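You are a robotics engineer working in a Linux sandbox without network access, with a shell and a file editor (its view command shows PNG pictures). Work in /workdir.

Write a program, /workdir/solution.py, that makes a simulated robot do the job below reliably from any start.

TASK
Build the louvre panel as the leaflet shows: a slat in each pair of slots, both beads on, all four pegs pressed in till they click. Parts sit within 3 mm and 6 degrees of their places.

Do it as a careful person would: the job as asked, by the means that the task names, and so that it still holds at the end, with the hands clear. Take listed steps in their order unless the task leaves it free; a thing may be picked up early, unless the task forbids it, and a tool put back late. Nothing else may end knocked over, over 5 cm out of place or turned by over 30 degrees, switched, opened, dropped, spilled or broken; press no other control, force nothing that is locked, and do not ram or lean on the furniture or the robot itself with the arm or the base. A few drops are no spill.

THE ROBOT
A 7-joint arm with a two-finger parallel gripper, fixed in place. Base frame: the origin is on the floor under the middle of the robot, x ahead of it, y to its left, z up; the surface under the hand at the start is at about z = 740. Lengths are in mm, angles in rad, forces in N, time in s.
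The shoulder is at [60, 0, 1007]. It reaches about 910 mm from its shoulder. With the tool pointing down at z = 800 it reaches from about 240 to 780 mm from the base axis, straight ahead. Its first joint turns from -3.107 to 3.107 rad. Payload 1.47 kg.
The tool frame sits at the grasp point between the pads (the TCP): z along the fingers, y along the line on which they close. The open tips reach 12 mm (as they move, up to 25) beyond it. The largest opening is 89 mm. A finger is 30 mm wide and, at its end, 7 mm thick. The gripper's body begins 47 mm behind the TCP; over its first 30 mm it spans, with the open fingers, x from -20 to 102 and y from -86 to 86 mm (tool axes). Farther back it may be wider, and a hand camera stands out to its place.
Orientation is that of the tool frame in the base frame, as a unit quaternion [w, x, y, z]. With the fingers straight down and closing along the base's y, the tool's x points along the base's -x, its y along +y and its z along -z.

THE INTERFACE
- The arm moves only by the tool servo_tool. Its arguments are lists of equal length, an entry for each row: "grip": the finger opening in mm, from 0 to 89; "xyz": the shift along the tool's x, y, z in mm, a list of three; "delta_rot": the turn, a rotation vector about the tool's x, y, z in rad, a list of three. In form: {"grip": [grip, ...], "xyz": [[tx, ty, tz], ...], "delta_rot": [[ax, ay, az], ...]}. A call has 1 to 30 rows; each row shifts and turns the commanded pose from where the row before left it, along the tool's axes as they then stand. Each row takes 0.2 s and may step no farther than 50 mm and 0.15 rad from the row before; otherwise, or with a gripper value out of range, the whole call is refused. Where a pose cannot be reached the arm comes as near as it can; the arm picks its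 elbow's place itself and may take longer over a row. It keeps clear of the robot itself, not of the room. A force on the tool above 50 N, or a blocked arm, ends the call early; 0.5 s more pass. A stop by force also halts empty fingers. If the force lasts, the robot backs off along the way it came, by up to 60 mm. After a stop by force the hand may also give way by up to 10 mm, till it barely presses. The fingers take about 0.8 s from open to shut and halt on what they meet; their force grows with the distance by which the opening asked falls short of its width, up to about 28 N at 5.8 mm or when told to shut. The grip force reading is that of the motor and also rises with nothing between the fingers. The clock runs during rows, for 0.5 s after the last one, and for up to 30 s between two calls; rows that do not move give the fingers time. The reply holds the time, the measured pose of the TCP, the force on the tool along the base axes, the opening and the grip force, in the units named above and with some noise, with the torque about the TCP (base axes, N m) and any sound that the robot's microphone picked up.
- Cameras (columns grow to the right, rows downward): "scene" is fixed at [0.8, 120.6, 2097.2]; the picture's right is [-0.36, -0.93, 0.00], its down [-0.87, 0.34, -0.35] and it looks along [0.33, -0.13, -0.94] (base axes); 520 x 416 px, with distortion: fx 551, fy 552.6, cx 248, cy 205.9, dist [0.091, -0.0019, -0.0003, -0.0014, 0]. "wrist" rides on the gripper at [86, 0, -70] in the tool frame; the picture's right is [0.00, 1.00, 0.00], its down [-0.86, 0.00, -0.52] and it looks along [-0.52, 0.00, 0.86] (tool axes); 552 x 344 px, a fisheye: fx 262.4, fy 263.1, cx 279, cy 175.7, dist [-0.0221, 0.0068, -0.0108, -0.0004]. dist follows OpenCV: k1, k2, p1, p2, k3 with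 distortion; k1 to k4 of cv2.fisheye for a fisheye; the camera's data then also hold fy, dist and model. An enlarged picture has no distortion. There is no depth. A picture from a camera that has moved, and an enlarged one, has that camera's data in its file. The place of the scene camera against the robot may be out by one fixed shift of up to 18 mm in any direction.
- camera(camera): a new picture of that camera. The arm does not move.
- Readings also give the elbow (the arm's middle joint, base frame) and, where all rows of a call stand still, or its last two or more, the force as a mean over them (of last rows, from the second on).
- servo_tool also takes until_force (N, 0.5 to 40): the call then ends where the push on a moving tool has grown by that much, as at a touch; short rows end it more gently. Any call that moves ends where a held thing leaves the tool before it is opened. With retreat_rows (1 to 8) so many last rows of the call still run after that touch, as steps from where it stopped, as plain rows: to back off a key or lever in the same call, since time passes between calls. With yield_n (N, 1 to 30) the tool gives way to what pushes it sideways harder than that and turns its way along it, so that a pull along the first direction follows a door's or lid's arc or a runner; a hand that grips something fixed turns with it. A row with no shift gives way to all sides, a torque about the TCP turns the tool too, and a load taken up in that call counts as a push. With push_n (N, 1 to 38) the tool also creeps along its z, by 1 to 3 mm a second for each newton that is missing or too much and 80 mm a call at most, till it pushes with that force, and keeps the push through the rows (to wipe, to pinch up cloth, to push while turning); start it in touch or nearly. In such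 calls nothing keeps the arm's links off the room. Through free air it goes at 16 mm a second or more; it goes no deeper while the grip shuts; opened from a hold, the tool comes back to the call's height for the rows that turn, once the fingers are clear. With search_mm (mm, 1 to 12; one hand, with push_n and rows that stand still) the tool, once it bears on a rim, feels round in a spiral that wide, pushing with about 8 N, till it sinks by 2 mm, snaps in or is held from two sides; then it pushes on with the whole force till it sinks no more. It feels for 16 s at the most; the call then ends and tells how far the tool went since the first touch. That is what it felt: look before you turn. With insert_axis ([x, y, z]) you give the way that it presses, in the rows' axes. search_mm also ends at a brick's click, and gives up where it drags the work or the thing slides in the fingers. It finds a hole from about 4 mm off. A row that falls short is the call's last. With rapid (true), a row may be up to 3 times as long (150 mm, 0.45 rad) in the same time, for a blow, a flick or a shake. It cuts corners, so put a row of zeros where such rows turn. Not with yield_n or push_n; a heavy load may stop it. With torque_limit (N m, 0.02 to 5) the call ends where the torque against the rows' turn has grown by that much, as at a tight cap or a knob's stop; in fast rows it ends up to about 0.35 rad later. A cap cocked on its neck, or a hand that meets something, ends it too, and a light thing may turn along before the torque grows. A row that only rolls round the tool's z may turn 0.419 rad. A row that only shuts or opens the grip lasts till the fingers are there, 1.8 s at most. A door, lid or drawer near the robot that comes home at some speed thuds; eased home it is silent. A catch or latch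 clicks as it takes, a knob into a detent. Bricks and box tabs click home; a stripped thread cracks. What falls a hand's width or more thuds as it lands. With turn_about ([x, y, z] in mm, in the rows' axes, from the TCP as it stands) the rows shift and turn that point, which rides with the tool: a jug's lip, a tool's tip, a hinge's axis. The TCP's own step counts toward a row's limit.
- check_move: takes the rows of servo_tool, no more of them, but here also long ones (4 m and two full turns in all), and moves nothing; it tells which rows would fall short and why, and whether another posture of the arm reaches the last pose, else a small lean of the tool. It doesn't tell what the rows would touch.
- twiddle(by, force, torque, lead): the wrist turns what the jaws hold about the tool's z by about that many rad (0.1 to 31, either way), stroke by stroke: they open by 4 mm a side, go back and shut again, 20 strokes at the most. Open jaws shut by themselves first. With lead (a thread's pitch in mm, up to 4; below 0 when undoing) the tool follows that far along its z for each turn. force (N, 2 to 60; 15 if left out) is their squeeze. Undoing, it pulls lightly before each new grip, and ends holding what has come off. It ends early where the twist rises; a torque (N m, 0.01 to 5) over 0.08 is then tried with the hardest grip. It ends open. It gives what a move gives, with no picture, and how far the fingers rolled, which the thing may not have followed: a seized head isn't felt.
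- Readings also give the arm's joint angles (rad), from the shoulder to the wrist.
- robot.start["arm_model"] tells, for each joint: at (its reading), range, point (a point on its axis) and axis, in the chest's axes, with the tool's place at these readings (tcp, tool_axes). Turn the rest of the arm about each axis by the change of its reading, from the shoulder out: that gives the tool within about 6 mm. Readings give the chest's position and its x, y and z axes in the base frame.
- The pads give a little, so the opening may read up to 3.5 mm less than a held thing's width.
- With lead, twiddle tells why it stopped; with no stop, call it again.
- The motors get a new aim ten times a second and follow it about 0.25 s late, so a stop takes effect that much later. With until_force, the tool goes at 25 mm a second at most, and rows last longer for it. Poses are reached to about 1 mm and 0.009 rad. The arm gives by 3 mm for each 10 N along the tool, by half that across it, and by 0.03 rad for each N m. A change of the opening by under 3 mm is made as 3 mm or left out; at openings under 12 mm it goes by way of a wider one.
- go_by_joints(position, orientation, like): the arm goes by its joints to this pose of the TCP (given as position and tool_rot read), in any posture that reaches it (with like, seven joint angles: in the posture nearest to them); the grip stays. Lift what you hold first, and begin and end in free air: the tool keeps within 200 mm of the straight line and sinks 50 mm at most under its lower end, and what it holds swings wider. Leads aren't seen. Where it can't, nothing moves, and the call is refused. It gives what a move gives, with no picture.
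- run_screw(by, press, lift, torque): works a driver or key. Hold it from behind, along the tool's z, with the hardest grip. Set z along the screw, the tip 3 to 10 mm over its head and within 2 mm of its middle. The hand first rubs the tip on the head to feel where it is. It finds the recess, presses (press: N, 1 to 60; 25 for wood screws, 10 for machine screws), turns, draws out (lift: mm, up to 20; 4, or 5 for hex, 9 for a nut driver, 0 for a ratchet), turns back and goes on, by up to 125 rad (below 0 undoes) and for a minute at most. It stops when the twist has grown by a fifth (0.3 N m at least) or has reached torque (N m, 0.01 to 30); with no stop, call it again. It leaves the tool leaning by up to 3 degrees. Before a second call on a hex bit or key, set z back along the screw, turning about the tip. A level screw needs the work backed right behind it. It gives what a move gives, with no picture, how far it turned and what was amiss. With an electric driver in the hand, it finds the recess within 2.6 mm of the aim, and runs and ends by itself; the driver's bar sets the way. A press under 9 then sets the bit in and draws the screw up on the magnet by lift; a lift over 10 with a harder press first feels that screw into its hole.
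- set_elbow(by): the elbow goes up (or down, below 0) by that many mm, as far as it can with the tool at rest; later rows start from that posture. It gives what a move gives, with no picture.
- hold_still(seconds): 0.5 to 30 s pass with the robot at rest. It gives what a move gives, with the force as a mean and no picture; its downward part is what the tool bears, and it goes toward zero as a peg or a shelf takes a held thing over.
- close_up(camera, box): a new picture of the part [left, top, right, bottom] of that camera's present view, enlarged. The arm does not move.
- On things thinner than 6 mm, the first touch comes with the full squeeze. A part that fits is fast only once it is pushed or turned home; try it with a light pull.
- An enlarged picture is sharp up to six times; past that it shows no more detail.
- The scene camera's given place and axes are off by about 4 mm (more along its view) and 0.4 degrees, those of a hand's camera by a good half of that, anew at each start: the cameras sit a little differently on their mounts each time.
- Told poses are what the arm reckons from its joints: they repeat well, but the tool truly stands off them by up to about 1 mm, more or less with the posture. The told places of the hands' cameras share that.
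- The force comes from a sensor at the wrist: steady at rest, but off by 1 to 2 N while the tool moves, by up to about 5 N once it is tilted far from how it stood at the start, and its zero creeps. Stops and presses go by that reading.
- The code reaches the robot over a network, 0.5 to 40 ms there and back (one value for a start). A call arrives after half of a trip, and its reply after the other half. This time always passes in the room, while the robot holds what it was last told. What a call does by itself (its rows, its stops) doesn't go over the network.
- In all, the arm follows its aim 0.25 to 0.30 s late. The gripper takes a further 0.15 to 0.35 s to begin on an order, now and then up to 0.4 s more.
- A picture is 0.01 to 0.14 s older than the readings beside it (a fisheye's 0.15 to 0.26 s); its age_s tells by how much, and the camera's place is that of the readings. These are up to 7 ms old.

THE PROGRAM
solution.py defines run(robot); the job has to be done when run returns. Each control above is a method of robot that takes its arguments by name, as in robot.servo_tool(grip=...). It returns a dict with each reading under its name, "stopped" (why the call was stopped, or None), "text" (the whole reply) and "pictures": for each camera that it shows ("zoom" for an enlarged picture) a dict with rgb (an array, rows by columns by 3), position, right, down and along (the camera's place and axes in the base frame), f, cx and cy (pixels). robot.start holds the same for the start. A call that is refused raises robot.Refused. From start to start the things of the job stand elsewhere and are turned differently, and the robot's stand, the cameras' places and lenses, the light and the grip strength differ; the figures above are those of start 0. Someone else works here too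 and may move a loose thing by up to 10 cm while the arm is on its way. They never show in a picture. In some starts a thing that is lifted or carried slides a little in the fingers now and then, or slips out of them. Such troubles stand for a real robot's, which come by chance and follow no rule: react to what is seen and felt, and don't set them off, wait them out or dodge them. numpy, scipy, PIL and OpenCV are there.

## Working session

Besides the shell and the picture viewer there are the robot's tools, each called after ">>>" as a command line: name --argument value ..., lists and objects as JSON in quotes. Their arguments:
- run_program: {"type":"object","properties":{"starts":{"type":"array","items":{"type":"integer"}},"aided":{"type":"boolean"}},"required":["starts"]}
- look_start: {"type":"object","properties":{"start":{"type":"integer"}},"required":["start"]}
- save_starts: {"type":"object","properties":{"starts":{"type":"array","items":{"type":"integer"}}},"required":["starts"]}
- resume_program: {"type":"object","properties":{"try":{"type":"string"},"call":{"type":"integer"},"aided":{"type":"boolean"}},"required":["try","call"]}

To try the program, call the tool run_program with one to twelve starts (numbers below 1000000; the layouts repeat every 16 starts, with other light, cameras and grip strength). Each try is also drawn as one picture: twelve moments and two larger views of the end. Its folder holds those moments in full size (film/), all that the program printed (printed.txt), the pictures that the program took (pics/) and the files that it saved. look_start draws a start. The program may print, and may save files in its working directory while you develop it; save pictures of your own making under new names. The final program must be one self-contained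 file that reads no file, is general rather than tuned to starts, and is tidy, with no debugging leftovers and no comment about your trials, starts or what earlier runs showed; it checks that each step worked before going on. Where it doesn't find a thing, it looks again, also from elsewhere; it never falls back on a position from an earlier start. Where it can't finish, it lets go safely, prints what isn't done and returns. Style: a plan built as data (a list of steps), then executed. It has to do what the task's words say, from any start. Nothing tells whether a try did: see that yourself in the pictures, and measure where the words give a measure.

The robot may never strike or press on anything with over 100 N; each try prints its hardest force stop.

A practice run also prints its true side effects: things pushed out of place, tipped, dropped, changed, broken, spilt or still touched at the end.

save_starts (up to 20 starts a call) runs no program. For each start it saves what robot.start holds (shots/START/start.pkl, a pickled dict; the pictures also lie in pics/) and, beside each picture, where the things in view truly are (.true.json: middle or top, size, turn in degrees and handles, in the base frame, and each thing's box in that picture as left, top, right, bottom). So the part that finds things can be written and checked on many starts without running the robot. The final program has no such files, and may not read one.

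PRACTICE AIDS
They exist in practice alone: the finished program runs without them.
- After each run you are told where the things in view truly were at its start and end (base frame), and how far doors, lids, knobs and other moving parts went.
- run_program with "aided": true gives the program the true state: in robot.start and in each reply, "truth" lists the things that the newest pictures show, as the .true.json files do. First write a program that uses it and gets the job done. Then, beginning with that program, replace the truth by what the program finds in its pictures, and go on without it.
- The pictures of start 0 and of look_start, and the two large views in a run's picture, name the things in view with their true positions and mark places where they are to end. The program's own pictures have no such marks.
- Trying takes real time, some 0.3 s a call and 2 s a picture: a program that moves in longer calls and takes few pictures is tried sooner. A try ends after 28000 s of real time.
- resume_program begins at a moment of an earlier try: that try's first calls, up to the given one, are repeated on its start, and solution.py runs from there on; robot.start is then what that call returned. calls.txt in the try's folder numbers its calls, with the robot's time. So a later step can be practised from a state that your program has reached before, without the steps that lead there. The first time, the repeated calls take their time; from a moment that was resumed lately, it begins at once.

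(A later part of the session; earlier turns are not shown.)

```bash
cd /workdir && cat src/40_vision.py
```

```text
# ------------------------------------------------------------------ vision

def ramp(values, zero, one):
    return np.clip((values - zero) / (one - zero), 0, 1)


class View:
    """One enlarged picture of the wrist camera, with its pose and its colour maps."""

    def __init__(self, picture, eye, opening):
        self.told = told_pose(picture)
        self.camera = self.told @ eye.correction
        self.tool = self.told @ inverse(eye.mount)
        self.f, self.centre = picture["f"], np.array([picture["cx"], picture["cy"]])
        self.rgb = (picture["rgb"] * eye.balance / 255).astype(np.float32)
        self.colours = self.sort_colours()
        self.open = self.beside_hand(opening)

    def sort_colours(self):
        soft = cv2.GaussianBlur(self.rgb, (0, 0), 0.8)
        hue, saturation, value = cv2.split(cv2.cvtColor(soft, cv2.COLOR_RGB2HSV))
        hue = (hue + 60) % 360 - 60
        warmth = (soft[..., 0] + 0.01) / (soft[..., 2] + 0.01)
        pale = ramp(warmth, 0.9, 1.0) * ramp(saturation, 0.36, 0.26) * ramp(value, 0.18, 0.28)
        return {
            "brightness": self.rgb.max(2),
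            "greenness": self.rgb[..., 1] - self.rgb[..., 0],
            "wood": ramp(abs(hue - 37), 14, 10) * ramp(saturation, 0.28, 0.38) * ramp(value, 0.1, 0.16),
            "green": ramp(abs(hue - 155), 40, 28) * ramp(saturation, 0.14, 0.26) * ramp(value, 0.05, 0.1),
            "brown": ramp(abs(hue + 2), 30, 25) * ramp(saturation, 0.18, 0.36) * ramp(value, 0.03, 0.06),
            "pale": cv2.morphologyEx(pale, cv2.MORPH_OPEN, np.ones((3, 3))),
            "table": ramp(abs(hue - 220), 35, 22) * ramp(saturation, 0.05, 0.12)}

    def beside_hand(self, opening):
        """A map of the pixels that the hand does not cover."""
        fingers, body = hand_boxes(opening)
        mask = np.ones(self.rgb.shape[:2], np.float32)
        for ranges in fingers + body[:1]:
            grown = np.array(ranges) + [-0.4, 0.4]
            cv2.fillConvexPoly(mask, self.hull(moved(self.tool, corners(*grown))).astype(np.int32), 0)
        return mask

    def cover(self, solids):
        """Counts what lies behind these solids as out of sight."""
        for solid in solids:
            if moved(inverse(self.camera), solid)[:, 2].min() > 5:
                cv2.fillConvexPoly(self.open, np.clip(self.hull(solid), -2e4, 2e4).astype(np.int32), 0)

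    def pixels(self, points, camera=None):
        local = moved(inverse(self.camera if camera is None else camera), points)
        return self.centre + self.f * local[..., :2] / np.maximum(local[..., 2:], 5)

    def hull(self, points):
        return cv2.convexHull(self.pixels(points).astype(np.float32))

    def grain(self, points):
        """The size of a pixel at these points."""
        return np.maximum(moved(inverse(self.camera), points)[..., 2], 5) / self.f

    @staticmethod
    def read(image, pixels):
        flat = np.clip(pixels, -1e4, 1e4).astype(np.float32).reshape(-1, pixels.shape[-2], 2)
        values = cv2.remap(image, flat, None, cv2.INTER_LINEAR)
        return values.reshape(pixels.shape[:-1] + image.shape[2:])

    def colour_at(self, colour, points):
        """How much of a colour shows at these points; a half where they are out of sight."""
        return 0.5 + self.read((self.colours[colour] - 0.5) * self.open, self.pixels(points))

    def sees(self, points):
        return self.read(self.open, self.pixels(points)) > 0.99


def told_pose(picture):
    axes = np.column_stack([picture["right"], picture["down"], picture["along"]])
    return pose(picture["position"], Rotation.from_matrix(axes).as_matrix())


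def footprint(part, rest, grain):
    """A filter that answers with one where a thing's colour fills its outline and ends there."""
    half = int((part.radius + 14) / grain)
    inside = np.zeros((2 * half + 1, 2 * half + 1), np.uint8)
    for solid in part.solids:
        outline = cv2.convexHull((moved(rest, solid)[:, :2] / grain + half).astype(np.float32))
        cv2.fillConvexPoly(inside, np.round(outline * 16).astype(np.int32), 1, shift=4)
    away = cv2.distanceTransform(1 - inside, cv2.DIST_L2, 3) * grain
    around = (away > 3) & (away < 12)
    return (inside / inside.sum() - around / around.sum()).astype(np.float32)


def unexplained(view, colour, known):
    """A view's map of a colour, but only on the table and beside the known solids."""
    blue = cv2.erode((view.colours["table"] * view.open > 0.8).astype(np.uint8), np.ones((15, 15)))
    mask = np.zeros(blue.shape, np.float32)
    if blue.any():
        top = cv2.convexHull(cv2.findNonZero(blue))
        cv2.fillConvexPoly(mask, top, 1)
        cv2.polylines(mask, [top], True, 1, 11)
    for solid in known:
        cv2.fillConvexPoly(mask, np.clip(view.hull(solid), -2e4, 2e4).astype(np.int32), 0)
    return view.colours[colour] * mask


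def spot(view, part, middle, reach, known=(), grain=2.0):
    """Rough poses where a view may show a part around a point of the table, with scores, the best first."""
    ticks = np.arange(-reach, reach, grain)
    grid = np.stack(np.meshgrid(ticks, ticks, 0.0), -1)[:, :, 0] + middle
    colour = (unexplained(view, part.colour, known) - 0.5) * view.open
    found = []
    for rest in part.rests:
        heights = moved(rest, part.vertices)[:, 2]
        shown = view.read(colour, view.pixels(grid + Z * (0.7 * heights.max() + 0.3 * heights.min())))
        if shown.max() < 0.3:
            continue
        best, best_yaw = np.zeros(shown.shape, np.float32), np.zeros(shown.shape)
        for yaw in part.yaws:
            score = cv2.filter2D(shown, -1, footprint(part, turn(Z, yaw) @ rest, grain),
                                 borderType=cv2.BORDER_CONSTANT)
            best_yaw[score > best] = yaw
            best = np.maximum(best, score)
        for _ in range(10):
            peak = np.unravel_index(best.argmax(), best.shape)
            if best[peak] < 0.35:
                break
            where = pose(grid[peak]) @ turn(Z, best_yaw[peak]) @ rest
            found.append((float(best[peak]), where))
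            outline = cv2.convexHull(((moved(where, part.vertices) - grid[0, 0])[:, :2] / grain).astype(np.int32))
            cv2.fillConvexPoly(best, outline, 0)
            cv2.polylines(best, [outline], True, 0, int(20 / grain))
    return sorted(found, key=lambda entry: -entry[0])


def outline_of(view, part, where):
    """Points of a part on its outline in a view, and the outward normals there."""
    hulls = [view.hull(moved(where, solid)) for solid in part.solids]
    points, normals = [], []
    for index, solid in enumerate(part.solids):
        pixels = view.pixels(moved(where, solid))
        order = cv2.convexHull(pixels.astype(np.float32), returnPoints=False)[:, 0]
        ring = solid[np.r_[order, order[0]]]
        sides = np.diff(pixels[np.r_[order, order[0]]], axis=0)
        lengths = np.linalg.norm(sides, axis=1) * view.grain(moved(where, ring[:-1]))
        along = np.r_[0, np.cumsum(np.minimum(lengths, 12 + lengths / 6))]
        marks = np.arange(0.3, along[-1], 0.6)
        here = np.column_stack([np.interp(marks, along, ring[:, k]) for k in range(3)])
        outward = unit(sides[np.searchsorted(along, marks) - 1] @ [[0, -1], [1, 0]])
        others = hulls[:index] + hulls[index + 1:]
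        bare = [all(cv2.pointPolygonTest(hull, pixel.tolist(), True) < -3 for hull in others)
                for pixel in view.pixels(moved(where, here))]
        points.append(here[bare])
        normals.append(outward[bare])
    return np.vstack(points), np.vstack(normals)


def find_edges(view, part, where, reach):
    """Looks across a part's outline for the places where its colour ends.

    Gives the outline's points, normals and edge pixels, and which of them are in sight and were found.
    """
    points, normals = outline_of(view, part, where)
    pixels, grain = view.pixels(moved(where, points)), view.grain(moved(where, points))
    span = np.clip(reach / grain, 2.5, 60)[:, None]
    offsets = np.arange(-span.max() - 5, span.max() + 5, 0.25)
    across = pixels[:, None] + offsets[:, None] * normals[:, None]
    in_sight = gaussian_filter1d(view.read(view.open, across), 4, axis=1) > 0.98
    fall = -25 * gaussian_filter1d(view.read(view.colours[part.colour], across), 10, axis=1, order=1)
    contrast = np.linalg.norm(gaussian_filter1d(view.read(view.rgb, across), 4, axis=1, order=1), axis=2)
    nearness = np.clip(1.5 - np.abs(offsets) / span, 0, 1) * (np.abs(offsets) <= span)
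    rough = (fall * nearness * in_sight).argmax(1)
    exact = (contrast * (np.abs(offsets - offsets[rough][:, None]) <= 2)).argmax(1)
    rows = np.arange(len(points))
    found = (fall[rows, rough] > 0.3) & in_sight[rows, exact] & (nearness[rows, rough] > 0)
    return points, normals, across[rows, exact], view.sees(moved(where, points)) | found, found


def fit(views, part, guess, axes, slack, reaches=(8, 4, 2, 1)):
    """Fits a part's outline to views. It may shift and turn along the given axes by about the slack.

    Gives the pose, the share of the outline in sight that agrees with it, and the share in sight.
    """
    pivot = pose(guess[:3, 3], axes)
    slack, step = np.array(slack, float), np.zeros(6)

    def placed(step):
        return pivot @ nudge(step * slack) @ inverse(pivot) @ guess

    def misses(step, edges):
        where, parts = placed(step), []
        for view, (points, normals, targets, _, found) in zip(views, edges):
            here = moved(where, points[found])
            parts.append(((view.pixels(here) - targets[found]) * normals[found]).sum(1) * view.grain(here))
        return np.concatenate(parts)

    for reach in reaches:
        edges = [find_edges(view, part, placed(step), reach) for view in views]
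        scale = reach / 4

        def cost(step):
            miss = misses(step, edges) / scale
            return np.r_[np.sign(miss) * np.sqrt(np.log1p(miss ** 2)), step]

        step = least_squares(cost, step, max_nfev=12).x
    grain = np.mean([view.grain(guess[:3, 3]) for view in views])
    agreeing = (np.abs(misses(step, edges)) < 0.45 + 0.7 * grain).sum()
    in_sight = np.concatenate([edge[3] for edge in edges])
    return placed(step), agreeing / max(in_sight.sum(), 20), in_sight.mean()


def find_hole(view, lacking, where, along, across):
    """The middle of a peg hole, which lacks brightness or greenness, near a pose and in its plane; or None."""
    light = view.colours[lacking]
    ticks = [np.arange(-reach - 7, reach + 7.1, 0.25) for reach in (along, across)]
    grid = np.stack(np.meshgrid(*ticks, 0.0), -1)[:, :, 0]
    pixels = view.pixels(moved(where, grid))
    patch, in_sight = np.maximum(view.read(light, pixels), 0), view.read(view.open, pixels)
    xs, ys = np.mgrid[-26:27, -26:27] / 4
    disc, ring = np.hypot(xs, ys) < 3.8, np.abs(np.hypot(xs, ys) - 5.6) < 0.95

    def mean_over(image, mask):
        return cv2.filter2D(image, -1, (mask / mask.sum()).astype(np.float32))

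    around = np.min([mean_over(patch, ring & (a * xs >= 0) & (b * ys >= 0)) for a in (-1, 1) for b in (-1, 1)], 0)
    darkness = (around - mean_over(patch, disc)) / (around + 0.02)
    darkness *= (mean_over(in_sight, ring) > 0.99) & (np.abs(grid[..., :2]) <= (along, across)).all(2)
    if darkness.max() < 0.22:
        return None
    middle = grid[np.unravel_index(darkness.argmax(), darkness.shape)]
    spokes, radii = turned([(0, 1)]), np.arange(2, 6.5, 0.05)
    terms = spokes + Z
    for _ in range(2):
        rays = view.read(light, view.pixels(moved(where, middle + spokes[:, None] * radii[:, None])))
        rim = radii[gaussian_filter1d(rays, 5, axis=1, order=1).argmax(1)]
        circle = least_squares(lambda c: terms @ c - rim, [0, 0, 4], loss="cauchy", f_scale=0.15)
        middle = middle + circle.x * [1, 1, 0]
    if not 3.5 < circle.x[2] < 4.9 or np.median(np.abs(circle.fun)) > 0.25:
        return None
    return moved(where, middle)


def face_rim(part):
    """Points around the upper face of a part that lies flat along x, and the outward normals there."""
    if part is PEG:
        half = [(-6.5, 2, -X), (-3, 7.5, Y), (3, 7.5, Y), (14, 3.5, Y), (21, 3.5, Y), (28, 3.5, Y), (PEG_TIP, 0, X)]
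        top = 0
    else:
        x, y, top = np.sort(part.vertices.max(0))[::-1]
        half = [(share * x, y, Y) for share in np.linspace(-0.85, 0.85, 6)] + [(x, y / 2, X), (-x, y / 2, -X)]
    return np.array([[(x, y * side, top), normal * (1, side, 1)] for x, y, normal in half for side in (1, -1)],
                    np.float32).transpose(1, 0, 2)


def find_stray(views, part, middle, obstacles, reach=170):
    """The pose of a part that may lie any way and on other things near a point of the table, and a score.

    Random poses are bred toward one in free space whose face looks even and has an edge all round in every view.
    """
    rim, outward = face_rim(part)
    grid = np.mgrid[-reach - 80:reach + 80:2, -reach - 80:reach + 80:2, -2:70:2].transpose(1, 2, 3, 0) + middle
    taken = np.zeros(grid.shape[:3], bool)
    for box in obstacles:
        near = box.distance(np.minimum(grid[:, :, -1], (np.inf, np.inf, box.top))) < 40
        taken[near] |= box.distance(grid[near]) < 0
    colours = [view.colours[part.colour] * view.open for view in views]
    shades = [colour * cv2.GaussianBlur(view.colours["brightness"] + 0.2, (0, 0), 0.8)
              for view, colour in zip(views, colours)]

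    def scores(tries, margin):
        axes = Rotation.from_euler("xyz", tries[:, 3:]).as_matrix().astype(np.float32)
        probes = np.vstack([rim * [1, 1, 0] + outward * margin * k for k in (1, -1, -3 if rim[0, 2] else -1)])
        points = tries[:, None, :3] + probes @ axes.transpose(0, 2, 1)
        cells = np.clip(np.round((points[:, -len(rim):] - grid[0, 0, 0]) / 2), 0, np.array(taken.shape) - 1)
        total = -2.0 * len(views) * taken[tuple(cells.astype(int).T)].mean(0)
        for view, shade in zip(views, shades):
            facing = np.sign(((view.camera[:3, 3] - tries[:, :3]) * axes[:, :, 2]).sum(1, keepdims=True))
            pixels = view.pixels(points + (facing * rim[0, 2] * axes[:, :, 2])[:, None])
            outer, inner, deep = np.split(view.read(shade, pixels), 3, axis=1)
            edge = ramp(abs(inner - outer) - 0.7 * abs(inner - deep), 0.005, 0.08)
            total += (ramp(np.minimum(inner, deep), 0.1, 0.2) * (0.25 + 0.75 * edge)).mean(1)
        return total / len(views)

    random, scale = np.random.default_rng(0), min(1.0, part.radius / 65)
    seeds = grid[~taken][::7]
    seeds = seeds[np.mean([view.read(colour, view.pixels(seeds[:len(seeds) // 100 * 100].reshape(-1, 100, 3))).ravel()
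                           for view, colour in zip(views, colours)], 0).__gt__(0.6).nonzero()[0]]
    seeds = seeds[np.linalg.norm(seeds - middle, axis=1) < reach]
    if not len(seeds):
        return None, 0.0
    tries = np.column_stack([random.choice(seeds, 100000), random.uniform(-1, 1, (100000, 3)) * (1.6, 0.35, np.pi)])
    tries = tries[np.concatenate([scores(batch, 4.5 * scale) for batch in np.split(tries, 10)]).argsort()[-600:]]
    for margin in np.geomspace(4.5, 1.5, 24) * scale:
        spread = margin * np.r_[0.6, 0.6, 0.8, 0.05, 1 / part.radius, 0.8 / part.radius]
        brood = tries[:, None] + spread * random.normal(size=(len(tries), 30, 6)) * np.linspace(0, 1.3, 30)[:, None]
        marks = scores(brood.reshape(-1, 6), margin).reshape(brood.shape[:2])
        best = marks.max(1).argsort()[len(tries) // 8:]
        tries = brood[best, marks[best].argmax(1)]
    where = pose(tries[-1, :3], Rotation.from_euler("xyz", tries[-1, 3:]).as_matrix())
    return where @ part.flat, marks.max()


def find_leaflet(views, frame):
    """The pose of the middle of the leaflet's lower edge, y pointing behind it; or None."""
    lean = turn(X, -LEAFLET_LEAN)
    along, up = np.linspace(-200, 200, 11), (30, 80, 130, 180)
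    inside = moved(lean, np.vstack([corners(along, (0,), (6, 16)), corners((-203, 203), (0,), up)]))
    outside = np.vstack([corners(along, (-6, -16), (0,)), moved(lean, corners((-222, 222), (0,), up))])
    best, best_score = frame @ shift(z=-REBATE_HEIGHT), 0
    for reach, pitch, yaws in ((560, 14, np.arange(0, 360, 5)), (14, 2, np.arange(-5, 6))):
        ticks, start = np.arange(-reach, reach + 1, pitch), best
        offsets = corners(ticks, ticks, (0,))[:, None]
        for yaw in yaws:
            where = start @ turn(Z, yaw * DEG)
            score = sum(view.colour_at("pale", moved(where, inside) + offsets).mean(1)
                        - view.colour_at("table", moved(where, inside) + offsets).mean(1)
                        + view.colour_at("table", moved(where, outside) + offsets).mean(1) * 2 - 1
                        for view in views) / 2
            if score.max() > best_score:
                best, best_score = pose(offsets[score.argmax(), 0]) @ where, score.max()
    return best if best_score > 0.5 else None
```

```bash
cd /workdir && cat src/50_bench.py src/60_worker.py
```

```text
# ----------------------------------------------- what is known of the table

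class Eye:
    """The wrist camera: how it sits on the hand, and its colour cast."""

    WIDE = (79, 76, 479, 276)
    MEDIUM = (129, 86, 429, 246)

    def __init__(self, robot, arm):
        self.robot, self.arm = robot, arm
        self.lens = robot.camera(camera="wrist")["pictures"]["wrist"]
        self.mount = inverse(arm.at) @ told_pose(self.lens)
        self.correction, self.balance, self.count = np.eye(4), np.ones(3), 1

    def picture(self, box):
        self.arm.rest()
        picture = self.robot.close_up(camera="wrist", box=[int(edge) for edge in box])["pictures"]["zoom"]
        self.count += 1
        mount = inverse(self.arm.at) @ told_pose(picture)
        self.mount = self.mount @ nudge(step_between(self.mount, mount) / self.count)
        return picture

    def view(self, box):
        return View(self.picture(box), self, self.arm.width)

    def view_of(self, points):
        """A view that is enlarged to hold these points, as far as the camera sees them."""
        local = moved(inverse(self.arm.at @ self.mount @ self.correction), points)
        off_axis = np.arccos(unit(local)[:, 2:])
        pixels = unit(local[:, :2]) * off_axis * self.lens["f"] + [self.lens["cx"], self.lens["cy"]]
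        low = np.clip(pixels.min(0) - 20, [90, 0], [400, 270])
        high = np.clip(pixels.max(0) + 20, low + 60, [470, 340])
        return self.view([*low, *high])

    def tool_for(self, target, yaw, pitch, distance):
        """The tool's pose for looking at a point; the pitch is that of the view from straight down."""
        camera = pose(target) @ turn(Z, yaw) @ turn(Y, -pitch) @ pose_yz(Z * distance, -X, -Z)
        return camera @ inverse(self.mount)


class Thing:
    """A part at a pose. The grade tells how well it was seen."""

    def __init__(self, part, where, grade=1.0):
        self.part, self.where, self.grade = part, where, grade
        self.place = moved(where, part.vertices).mean(0)
        self.sure = grade > 0.5

    def solids(self, margin=0.0):
        return [moved(self.where, corners(*(ranges + [-margin, margin]))) for ranges in self.part.ranges]

    def core(self):
        """Points along the thing's middle line."""
        low, high = self.part.vertices.min(0), self.part.vertices.max(0)
        along = np.eye(3)[(high - low).argmax()]
        return moved(self.where, np.linspace((low + 3) * along, (high - 3) * along, 15))

    def overlaps(self, other):
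        return min(box.distance(other.core()).min() for box in self.part.boxes(self.where)) < 0


def measure(view, part, guess, axes, slack, reaches=(8, 4, 2, 1)):
    """A part as a view shows it near a guess. A bead's holes tell how far along it lies."""
    where, agreeing, in_sight = fit([view], part, guess, axes, slack, reaches)
    if part is BEAD:
        holes = [(find_hole(view, "greenness", way @ pose(place), 25, 2), way, place)
                 for way in (where, where @ turn(Z, np.pi)) for place in BEAD_HOLES]
        holes = [entry for entry in holes if entry[0] is not None]
        if not holes:
            return Thing(part, where, 0.3 * agreeing)
        hole, way, place = min(holes, key=lambda entry: np.linalg.norm(entry[0] - view.camera[:3, 3]))
        where = way @ shift(x=moved(inverse(way), hole)[0] - place[0])
    return Thing(part, where, agreeing * min(1, in_sight / 0.25))


class Bench:
    """The table with all that is known to be on it."""

    def __init__(self):
        self.table_z = TABLE_Z
        self.frame = self.leaflet = None
        self.loose, self.fixed, self.built = [], [], {}
        self.grid = corners(range(0, 900, 15), range(-750, 751, 15), (0,))
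        self.is_table = np.zeros(len(self.grid), bool)

    def on_table(self, point):
        return np.array([point[0], point[1], self.table_z])

    def panel(self):
        return [Thing(thing.part, self.frame @ thing.where) for thing in self.built.values()]

    def follow_frame(self, view):
        """The frame has play between its cleats: finds it anew by its open holes, and gives those."""
        mouths = {index: place + Z * BEAD_HEIGHT * (("bead", int(place[1] < 0)) in self.built)
                  for index, place in enumerate(FRAME_HOLES) if ("peg", index) not in self.built}
        holes = {index: find_hole(view, "greenness" if place[2] else "brightness", self.frame @ pose(place), 6, 6)
                 for index, place in mouths.items()}
        holes = {index: hole for index, hole in holes.items() if hole is not None}
        slack = np.array([2, 2, 0, 0, 0, 0.015])

        def misses(step):
            where = self.frame @ nudge(step * slack)
            return np.concatenate([view.pixels(moved(where, mouths[index])) - view.pixels(hole)
                                   for index, hole in holes.items()] + [0.4 * step])

        self.frame = self.frame @ nudge(least_squares(misses, np.zeros(6), loss="soft_l1").x * slack)
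        return holes

    def clutter(self):
        """The layer over the table in which a loose thing may lie unseen."""
        return Box(shift(z=self.table_z), (-2000, 2000), (-2000, 2000), (0, 41))

    def obstacles(self, without=None):
        boxes = [Box(shift(z=self.table_z), (-2000, 2000), (-2000, 2000), (-500, 0))]
        if self.frame is not None:
            boxes += frame_boxes(self.frame)
        if self.leaflet is not None:
            boxes.append(Box(self.leaflet @ turn(X, -LEAFLET_LEAN), (-225, 225), (-8, 170), (0, 305)))
        for thing in self.loose + self.fixed + self.panel():
            if thing.sure and thing is not without:
                boxes += thing.part.boxes(thing.where)
        return boxes

    def taller_than(self, thing):
        """The solids that may hide a part of a thing."""
        top = moved(thing.where, thing.part.vertices)[:, 2].max()
        others = [other for other in self.loose if other.sure] + self.panel() + [Thing(FRAME, self.frame)]
        return [solid for other in others for solid in other.solids(1) if solid[:, 2].max() > top + 8]

    def bare_spots(self, room, without):
        """Points of the table with so much room around them."""
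        points = self.grid + Z * self.table_z
        bare = self.is_table & (np.min([box.distance(points) for box in self.obstacles(without)[1:]], 0) > 5)
        return points[cKDTree(points[~bare]).query(points)[0] > room]

    def lookalikes(self, part):
        """Known solids that show in a part's colour."""
        solids = [solid for thing in self.panel() if thing.part is part for solid in thing.solids(2)]
        if self.leaflet is not None:
            sheet = moved(turn(X, -LEAFLET_LEAN), corners((-222, 222), (-6,), (-6, 310)))
            solids.append(moved(self.leaflet, np.vstack([sheet, corners((-222, 222), (205,), (0,))])))
        if part is BLOCK:
            solids += Thing(FRAME, self.frame).solids(4)
        if part is PEG:
            solids += [solid for thing in self.fixed for solid in thing.solids(1)]
        return solids

    def take_stock(self, view, middle, reach):
        """Brings the list of loose things up to date around a point; gives those that the view shows."""
        self.loose = [thing for thing in self.loose
                      if view.colour_at("table", thing.core()).mean() < 0.65]
        self.is_table |= view.colour_at("table", self.grid + Z * self.table_z) > 0.9
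        seen = []
        for part in (BLOCK, SLAT, BEAD, PEG):
            things = [measure(view, part, where, np.eye(3), (10, 10, 0, 0, 0, 0.3))
                      for _, where in spot(view, part, self.on_table(middle), reach, self.lookalikes(part))]
            for thing in sorted(things, key=lambda thing: -thing.grade):
                thing.sure = thing.grade > 0.62 and view.sees(thing.core()).mean() > 0.7
                if not any(other.part is part and other.overlaps(thing) for other in seen):
                    seen.append(thing)
                    self.enter(thing)
        return seen

    def enter(self, thing):
        same = [old for old in self.loose if old.part is thing.part and old.overlaps(thing)]
        if thing.sure or not any(old.sure for old in same):
            self.loose = [old for old in self.loose if old not in same] + [thing]
        if thing.sure and thing.part is SLAT and abs(thing.where[2, 2]) > 0.9:
            self.fixed = [old for old in self.fixed if old.part is not COMB or apart(old.where, thing.where)[0] > 16]
            self.fixed.append(Thing(COMB, thing.where))

    def forget(self, thing):
        self.loose = [other for other in self.loose if other is not thing]


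# ------------------------------------------------------ moving and handling

def pinch(point, closing, tilt, width, on_pad=(0.0, 0.0)):
    """The tool's pose for a pinch from above, tilted about the closing line to raise the camera.

    The point comes to lie on the pads at on_pad: so far along the tool's x and so far behind the tips.
    """
    upright = pose_yz(point, level(closing), -Z)
    return upright @ turn(Y, tilt) @ shift(-on_pad[0], 0, on_pad[1] - tip_reach(width))


def raised(where, height):
    return shift(z=height) @ where


class Grasp:
    """A way to take a thing: the tool's pose, the width between the pads and the opening before."""

    def __init__(self, tool, width, opening):
        self.tool, self.width, self.opening = tool, width, opening


class Worker:
    """Looks, travels, takes things and lays them down."""

    def __init__(self, robot):
        self.arm = Arm(robot)
        self.eye = Eye(robot, self.arm)
        self.bench = Bench()
        self.solve = self.arm.kinematics.solve
        self.held = None  # a Thing in the tool's axes
        self.held_width = 0.0
        self.taken_at = None  # the tool's pose at the grasp
        self.last_seen = None  # the part in work, as last known

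    # Keeping clear.

    def gap(self, tools, opening, obstacles, load=None):
        """The least distance of the hand and its load from the obstacles, over several poses."""
        skin = hand_skin(round(opening))
        if load:
            skin = np.vstack([skin, moved(load.where, load.part.skin)])
        least = np.inf
        for tool in tools:
            points = moved(tool, skin)
            for box in obstacles:
                near = points[points[:, 2] < box.top + 40]
                if len(near) and box.distance(tool[:3, 3]) < 350:
                    least = min(least, box.distance(near).min())
        return least

    def arm_is_clear(self, joints, obstacles):
        _, points, _ = self.arm.kinematics.forward(joints)
        links = np.vstack([np.linspace(points[3], points[5], 6), points[6]])
        return min(box.distance(links).min() for box in obstacles) > 85

    def can_reach(self, *tools):
        postures = (self.solve(tool) for tool in tools)
        obstacles = self.bench.obstacles()
        return all(joints is not None and self.arm_is_clear(joints, obstacles) for joints in postures)

    def swing_is_clear(self, first, last):
        obstacles = self.bench.obstacles() + [self.bench.clutter()]
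        way = np.linspace(first, last, 3 + int(np.abs(last - first).max() / 0.12))
        tools = [self.arm.kinematics.forward(joints)[0] for joints in way]
        return (self.gap(tools, self.arm.width, obstacles, self.held) > 10
                and all(self.arm_is_clear(joints, obstacles[:-1]) for joints in way))

    def over(self, tool, height):
        """A pose that much higher, drawn toward the robot where the arm is too short."""
        inward = level(self.arm.kinematics.shoulder - tool[:3, 3])
        for pull in (0, 0.2, 0.5):
            higher = pose(height * (Z + pull * inward)) @ tool
            joints = self.solve(higher)
            if joints is not None:
                return higher, joints
        return None, None

    def travel(self, goal):
        """Goes to a pose in free air: up as far as needed, across by the joints, and down."""
        arm = self.arm
        for rise, fall in sorted(itertools.product((0, 20, 45, 90, 160, 260), repeat=2), key=sum):
            start, first = self.over(arm.aim, rise) if rise else (arm.aim, arm.joints)
            end, last = self.over(goal, fall)
            if first is None or last is None or not self.swing_is_clear(first, last):
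                continue
            if rise:
                self.go(start)
            if not arm.swing(end, last):
                self.check_load()
                self.go(end)
            if fall:
                self.go(goal)
            return
        raise Trouble("no clear way to the next pose")

    def go(self, goal, step=15.0):
        """A straight move through free air."""
        went = self.arm.line(goal, step)
        self.check_load()
        if not went or apart(self.arm.at, goal)[0] > 4:
            self.arm.aim = self.arm.at
            raise Trouble("a move fell short")

    def check_load(self):
        if self.held:
            self.last_seen = Thing(self.held.part, self.arm.at @ self.held.where)
            if self.arm.width < self.held_width - 3:
                self.held = None
                raise Trouble(f"the {self.last_seen.part.name} left the fingers")

    # Looking.

    def look_at(self, target, distance, angles):
        """Brings the camera over a point, at the first (yaw, pitch) that the arm can take."""
        if self.arm.opening != WIDE_OPEN and not self.held:
            self.arm.grip(WIDE_OPEN)
        for yaw, pitch in angles:
            tool = self.eye.tool_for(target, yaw, pitch * DEG, distance)
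            if self.can_reach(tool) and self.gap([tool], WIDE_OPEN, self.bench.obstacles()) > 15:
                self.travel(tool)
                return True
        return False

    def bearing(self, point):
        return heading(point - self.arm.kinematics.shoulder)

    def look_over(self, point, yaw=0.0):
        """Takes stock around a point from close above."""
        yaws = self.bearing(point) + yaw + np.array([0, 50, -50, 100, -100]) * DEG
        if not self.look_at(point, 290, [(yaw, pitch) for pitch in (-5, -20, 12, 28) for yaw in yaws]):
            return []
        return self.bench.take_stock(self.eye.view(Eye.MEDIUM), point, 230)

    def views_around(self, point):
        """Views of a point from three sides."""
        views, bearing = [], self.bearing(point)
        for side in (1, 0, -1):
            angles = [(bearing + side * yaw * DEG, pitch)
                      for yaw, pitch in ((100, -20), (70, -22), (-60, 15), (-35, 25), (-20, 35))]
            if self.look_at(point, 290, angles):
                views.append(self.eye.view(Eye.MEDIUM))
        return views

    def look_at_panel(self, yaw=0.0):
        """A view of the panel from above, and its open holes."""
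        frame = self.bench.frame
        yaw += heading(frame[:3, 1] * np.sign(frame[:3, 1] @ frame[:3, 3]))
        target = moved(pose(frame[:3, 3]) @ turn(Z, yaw), -62 * X)
        if not self.look_at(target, 265, [(yaw, pitch) for pitch in (-18, -30, -5, 8)]):
            raise Trouble("no place to see the panel from")
        view = self.eye.view(Eye.MEDIUM)
        return view, self.bench.follow_frame(view)

    def overview(self, bearing, reach):
        """A wide picture from high up, and the point of the table at its middle."""
        target = self.bench.on_table(moved(pose(self.arm.kinematics.shoulder) @ turn(Z, bearing), X * reach))
        if not self.look_at(target, 470, [(bearing, pitch) for pitch in (0, 12, -12, 25)]):
            raise Trouble("no place to look from")
        return self.eye.picture(Eye.WIDE), target

    def sightings(self, part):
        """Yields loose things of a kind, each just seen from close by; looks around when they run out."""
        bench = self.bench
        middle = self.bearing(bench.frame[:3, 3])
        for yaw, reach in ((0, None), (45, 520), (-45, 640)):
            for side in (-75, -35, 0, 35, 75) if reach else ():
                picture, target = self.overview(middle + side * DEG, reach)
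                bench.take_stock(View(picture, self.eye, self.arm.width), target, 480)
            visited = []
            for _ in range(6):
                clues = [thing for thing in bench.loose if thing.part is part
                         and all(np.linalg.norm(thing.place - place) > (15 if thing.sure else 60) for place in visited)]
                if not clues:
                    break
                clue = max(clues, key=lambda thing: thing.grade)
                visited.append(clue.place)
                seen = self.look_over(clue.place, yaw * DEG)
                bench.forget(clue)
                near = [thing for thing in seen if thing.part is part and thing.sure]
                yield from sorted(near, key=lambda thing: np.linalg.norm(thing.place - clue.place))

    # Handling.

    def choose(self, thing, grasps, least=0.7):
        """The first grasp that is in reach and has room, or else the roomiest."""
        table, *others = self.bench.obstacles(without=thing)
        tight = []
        for grasp in grasps:
            way = [raised(grasp.tool, height) for height in (0, 12, 25, HOVER)]
            room = self.gap(way, grasp.opening, others)
            if room > least and self.gap(way[:1], grasp.width, [table]) > 0.3 and self.can_reach(way[0], way[-1]):
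                if room > 3:
                    return grasp
                tight.append((room, grasp))
        return max(tight, key=lambda pair: pair[0])[1] if tight else None

    def find_again(self, thing, within):
        """A thing as a close look shows it, if the camera can see it from here."""
        view = self.eye.view_of(moved(thing.where, thing.part.skin))
        view.cover(self.bench.taller_than(thing))
        if thing.part is PEG and view.sees(thing.core()).mean() < 0.5:
            return thing
        now = measure(view, thing.part, thing.where, np.eye(3), (2, 2, 0, 0, 0, 0.04), (4, 2, 1))
        distance, angle = apart(now.where, thing.where)
        if not now.sure or distance > within or angle > 0.2:
            raise Trouble(f"the {thing.part.name} is no longer where it was")
        return now

    def take(self, thing, grasp):
        """Goes over a thing, sees that it is still there, grips it and lifts it."""
        arm, part = self.arm, thing.part
        hold = inverse(grasp.tool) @ thing.where
        arm.grip(grasp.opening + 20)
        self.travel(raised(grasp.tool, HOVER))
        self.bench.forget(thing)
        self.last_seen = thing
        thing = self.find_again(thing, 4)
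        tool = thing.where @ inverse(hold)
        arm.opening = grasp.opening
        self.go(raised(tool, HOVER - 5), step=1)
        if not arm.line(tool, step=4, touch=5) and apart(arm.at, tool)[0] > 2.5:
            raise Trouble(f"the fingers met something over the {part.name}")
        self.find_again(thing, 3)
        arm.grip(0)
        if not -4 < arm.width - grasp.width < 2:
            arm.grip(grasp.opening)
            raise Trouble(f"the fingers missed the {part.name}")
        stray = nudge(step_between(arm.at, tool) * [1, 0, 1, 0, 1, 0])
        self.held, self.held_width, self.taken_at = Thing(part, stray @ hold), arm.width, tool
        self.go(raised(arm.aim, HOVER), step=6)

    def check_hold(self):
        """Measures how the held part sits between the pads."""
        part, hold = self.held.part, self.held.where
        view = self.eye.view_of(moved(self.arm.at @ hold, part.skin))
        view.colours["pale"] = np.minimum(view.colours["pale"] + view.colours["wood"], 1)  # tinted by the frame
        self.check_load()
        guess = view.tool @ hold
        now = measure(view, part, guess, view.tool[:3, :3], (5, 0.3, 3, 0.003, 0.1, 0.003), (8, 4, 1.5, 0.8))
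        if not now.sure or apart(now.where, guess)[1] > 1:
            raise Trouble(f"the {part.name} cannot be made out in the fingers")
        self.held = Thing(part, inverse(view.tool) @ now.where)

    def tool_at(self, where):
        """The tool's pose that puts the held part at a pose."""
        return where @ inverse(self.held.where)

    def bring(self, where):
        """Carries the held part to a pose in free air and sees how it sits in the fingers by then."""
        self.travel(self.tool_at(where))
        self.check_hold()

    def poke(self, point, closing, offset):
        """Brings the shut finger tips to an offset from a point; gives the tool's pose with them on the point."""
        for side in (1, -1):
            tool = pinch(point, side * closing, 0, 0)
            if self.can_reach(tool, pose(offset) @ tool):
                self.arm.grip(0)
                self.travel(pose(offset) @ tool)
                return tool
        raise Trouble("the place to press is out of reach")

    def withdraw(self):
        """Backs the fingers up and away along their pads, gently at first."""
        across = self.arm.aim[:3, 1]
        away = unit(Z - across * across[2])
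        sag = max(0.0, self.arm.at[2, 3] - self.arm.aim[2, 3])
        self.go(pose(away * 6 + Z * sag) @ self.arm.aim, step=2)
        self.go(pose(away * (HOVER - 6)) @ self.arm.aim, step=8)

    def let_go(self, room):
        self.check_load()
        self.held = None
        self.arm.grip(self.held_width + room)
        self.withdraw()

    def lay(self, tool):
        """Lays the held part down, with the tool at this pose."""
        self.travel(raised(tool, HOVER))
        self.arm.line(tool, step=2.5, touch=4)
        self.let_go(10)
        self.bench.enter(Thing(self.last_seen.part, self.last_seen.where, 2.0))

    def recover(self):
        """After a trouble: puts back what is held, frees the hand, and finds the part again that was in work."""
        arm, bench = self.arm, self.bench
        if self.gap([arm.at], arm.width, [bench.clutter()], self.held) < 20:
            self.withdraw()
        if self.held:
            self.lay(self.taken_at)
        elif self.last_seen:
            self.look_over(self.last_seen.place)
        self.last_seen = None

    def free_place(self, thing, hold, grasps_of):
        """The tool's pose for laying a thing that is so held on bare table, where these grasps then work."""
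        part, shoulder = thing.part, self.arm.kinematics.shoulder
        spots = self.bench.bare_spots(part.radius + 25, thing)
        spots = spots[np.abs(np.linalg.norm((spots - shoulder)[:, :2], axis=1) - 470) < 140]
        for _ in range(8):
            if not len(spots):
                break
            spot = spots[np.linalg.norm(spots - thing.place, axis=1).argmin()]
            spots = spots[np.linalg.norm(spots - spot, axis=1) > 70]
            for yaw in sorted(range(-180, 180, 30), key=abs):
                where = pose((*spot[:2], thing.where[2, 3]), (turn(Z, yaw * DEG) @ thing.where)[:3, :3])
                tool = where @ inverse(hold)
                if self.choose(thing, [Grasp(raised(tool, 1), 50, 50)], 6) and self.choose(thing, grasps_of(where), 6):
                    return tool
        return None

    def fetch(self, part, grasps_of, other_grasps_of):
        """Takes up a loose part by one of these grasps. Where none works, it is first laid elsewhere."""
        for _ in range(3):
            for thing in self.sightings(part):
                grasp = self.choose(thing, grasps_of(thing.where))
                if grasp:
                    return self.take(thing, grasp)
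                grasp = self.choose(thing, other_grasps_of(thing.where))
                place = self.free_place(thing, inverse(grasp.tool) @ thing.where, grasps_of) if grasp else None
                if place is not None:
                    self.take(thing, grasp)
                    self.lay(place)
                    break
            else:
                break
        raise Trouble(f"no {part.name} is to be had")
```

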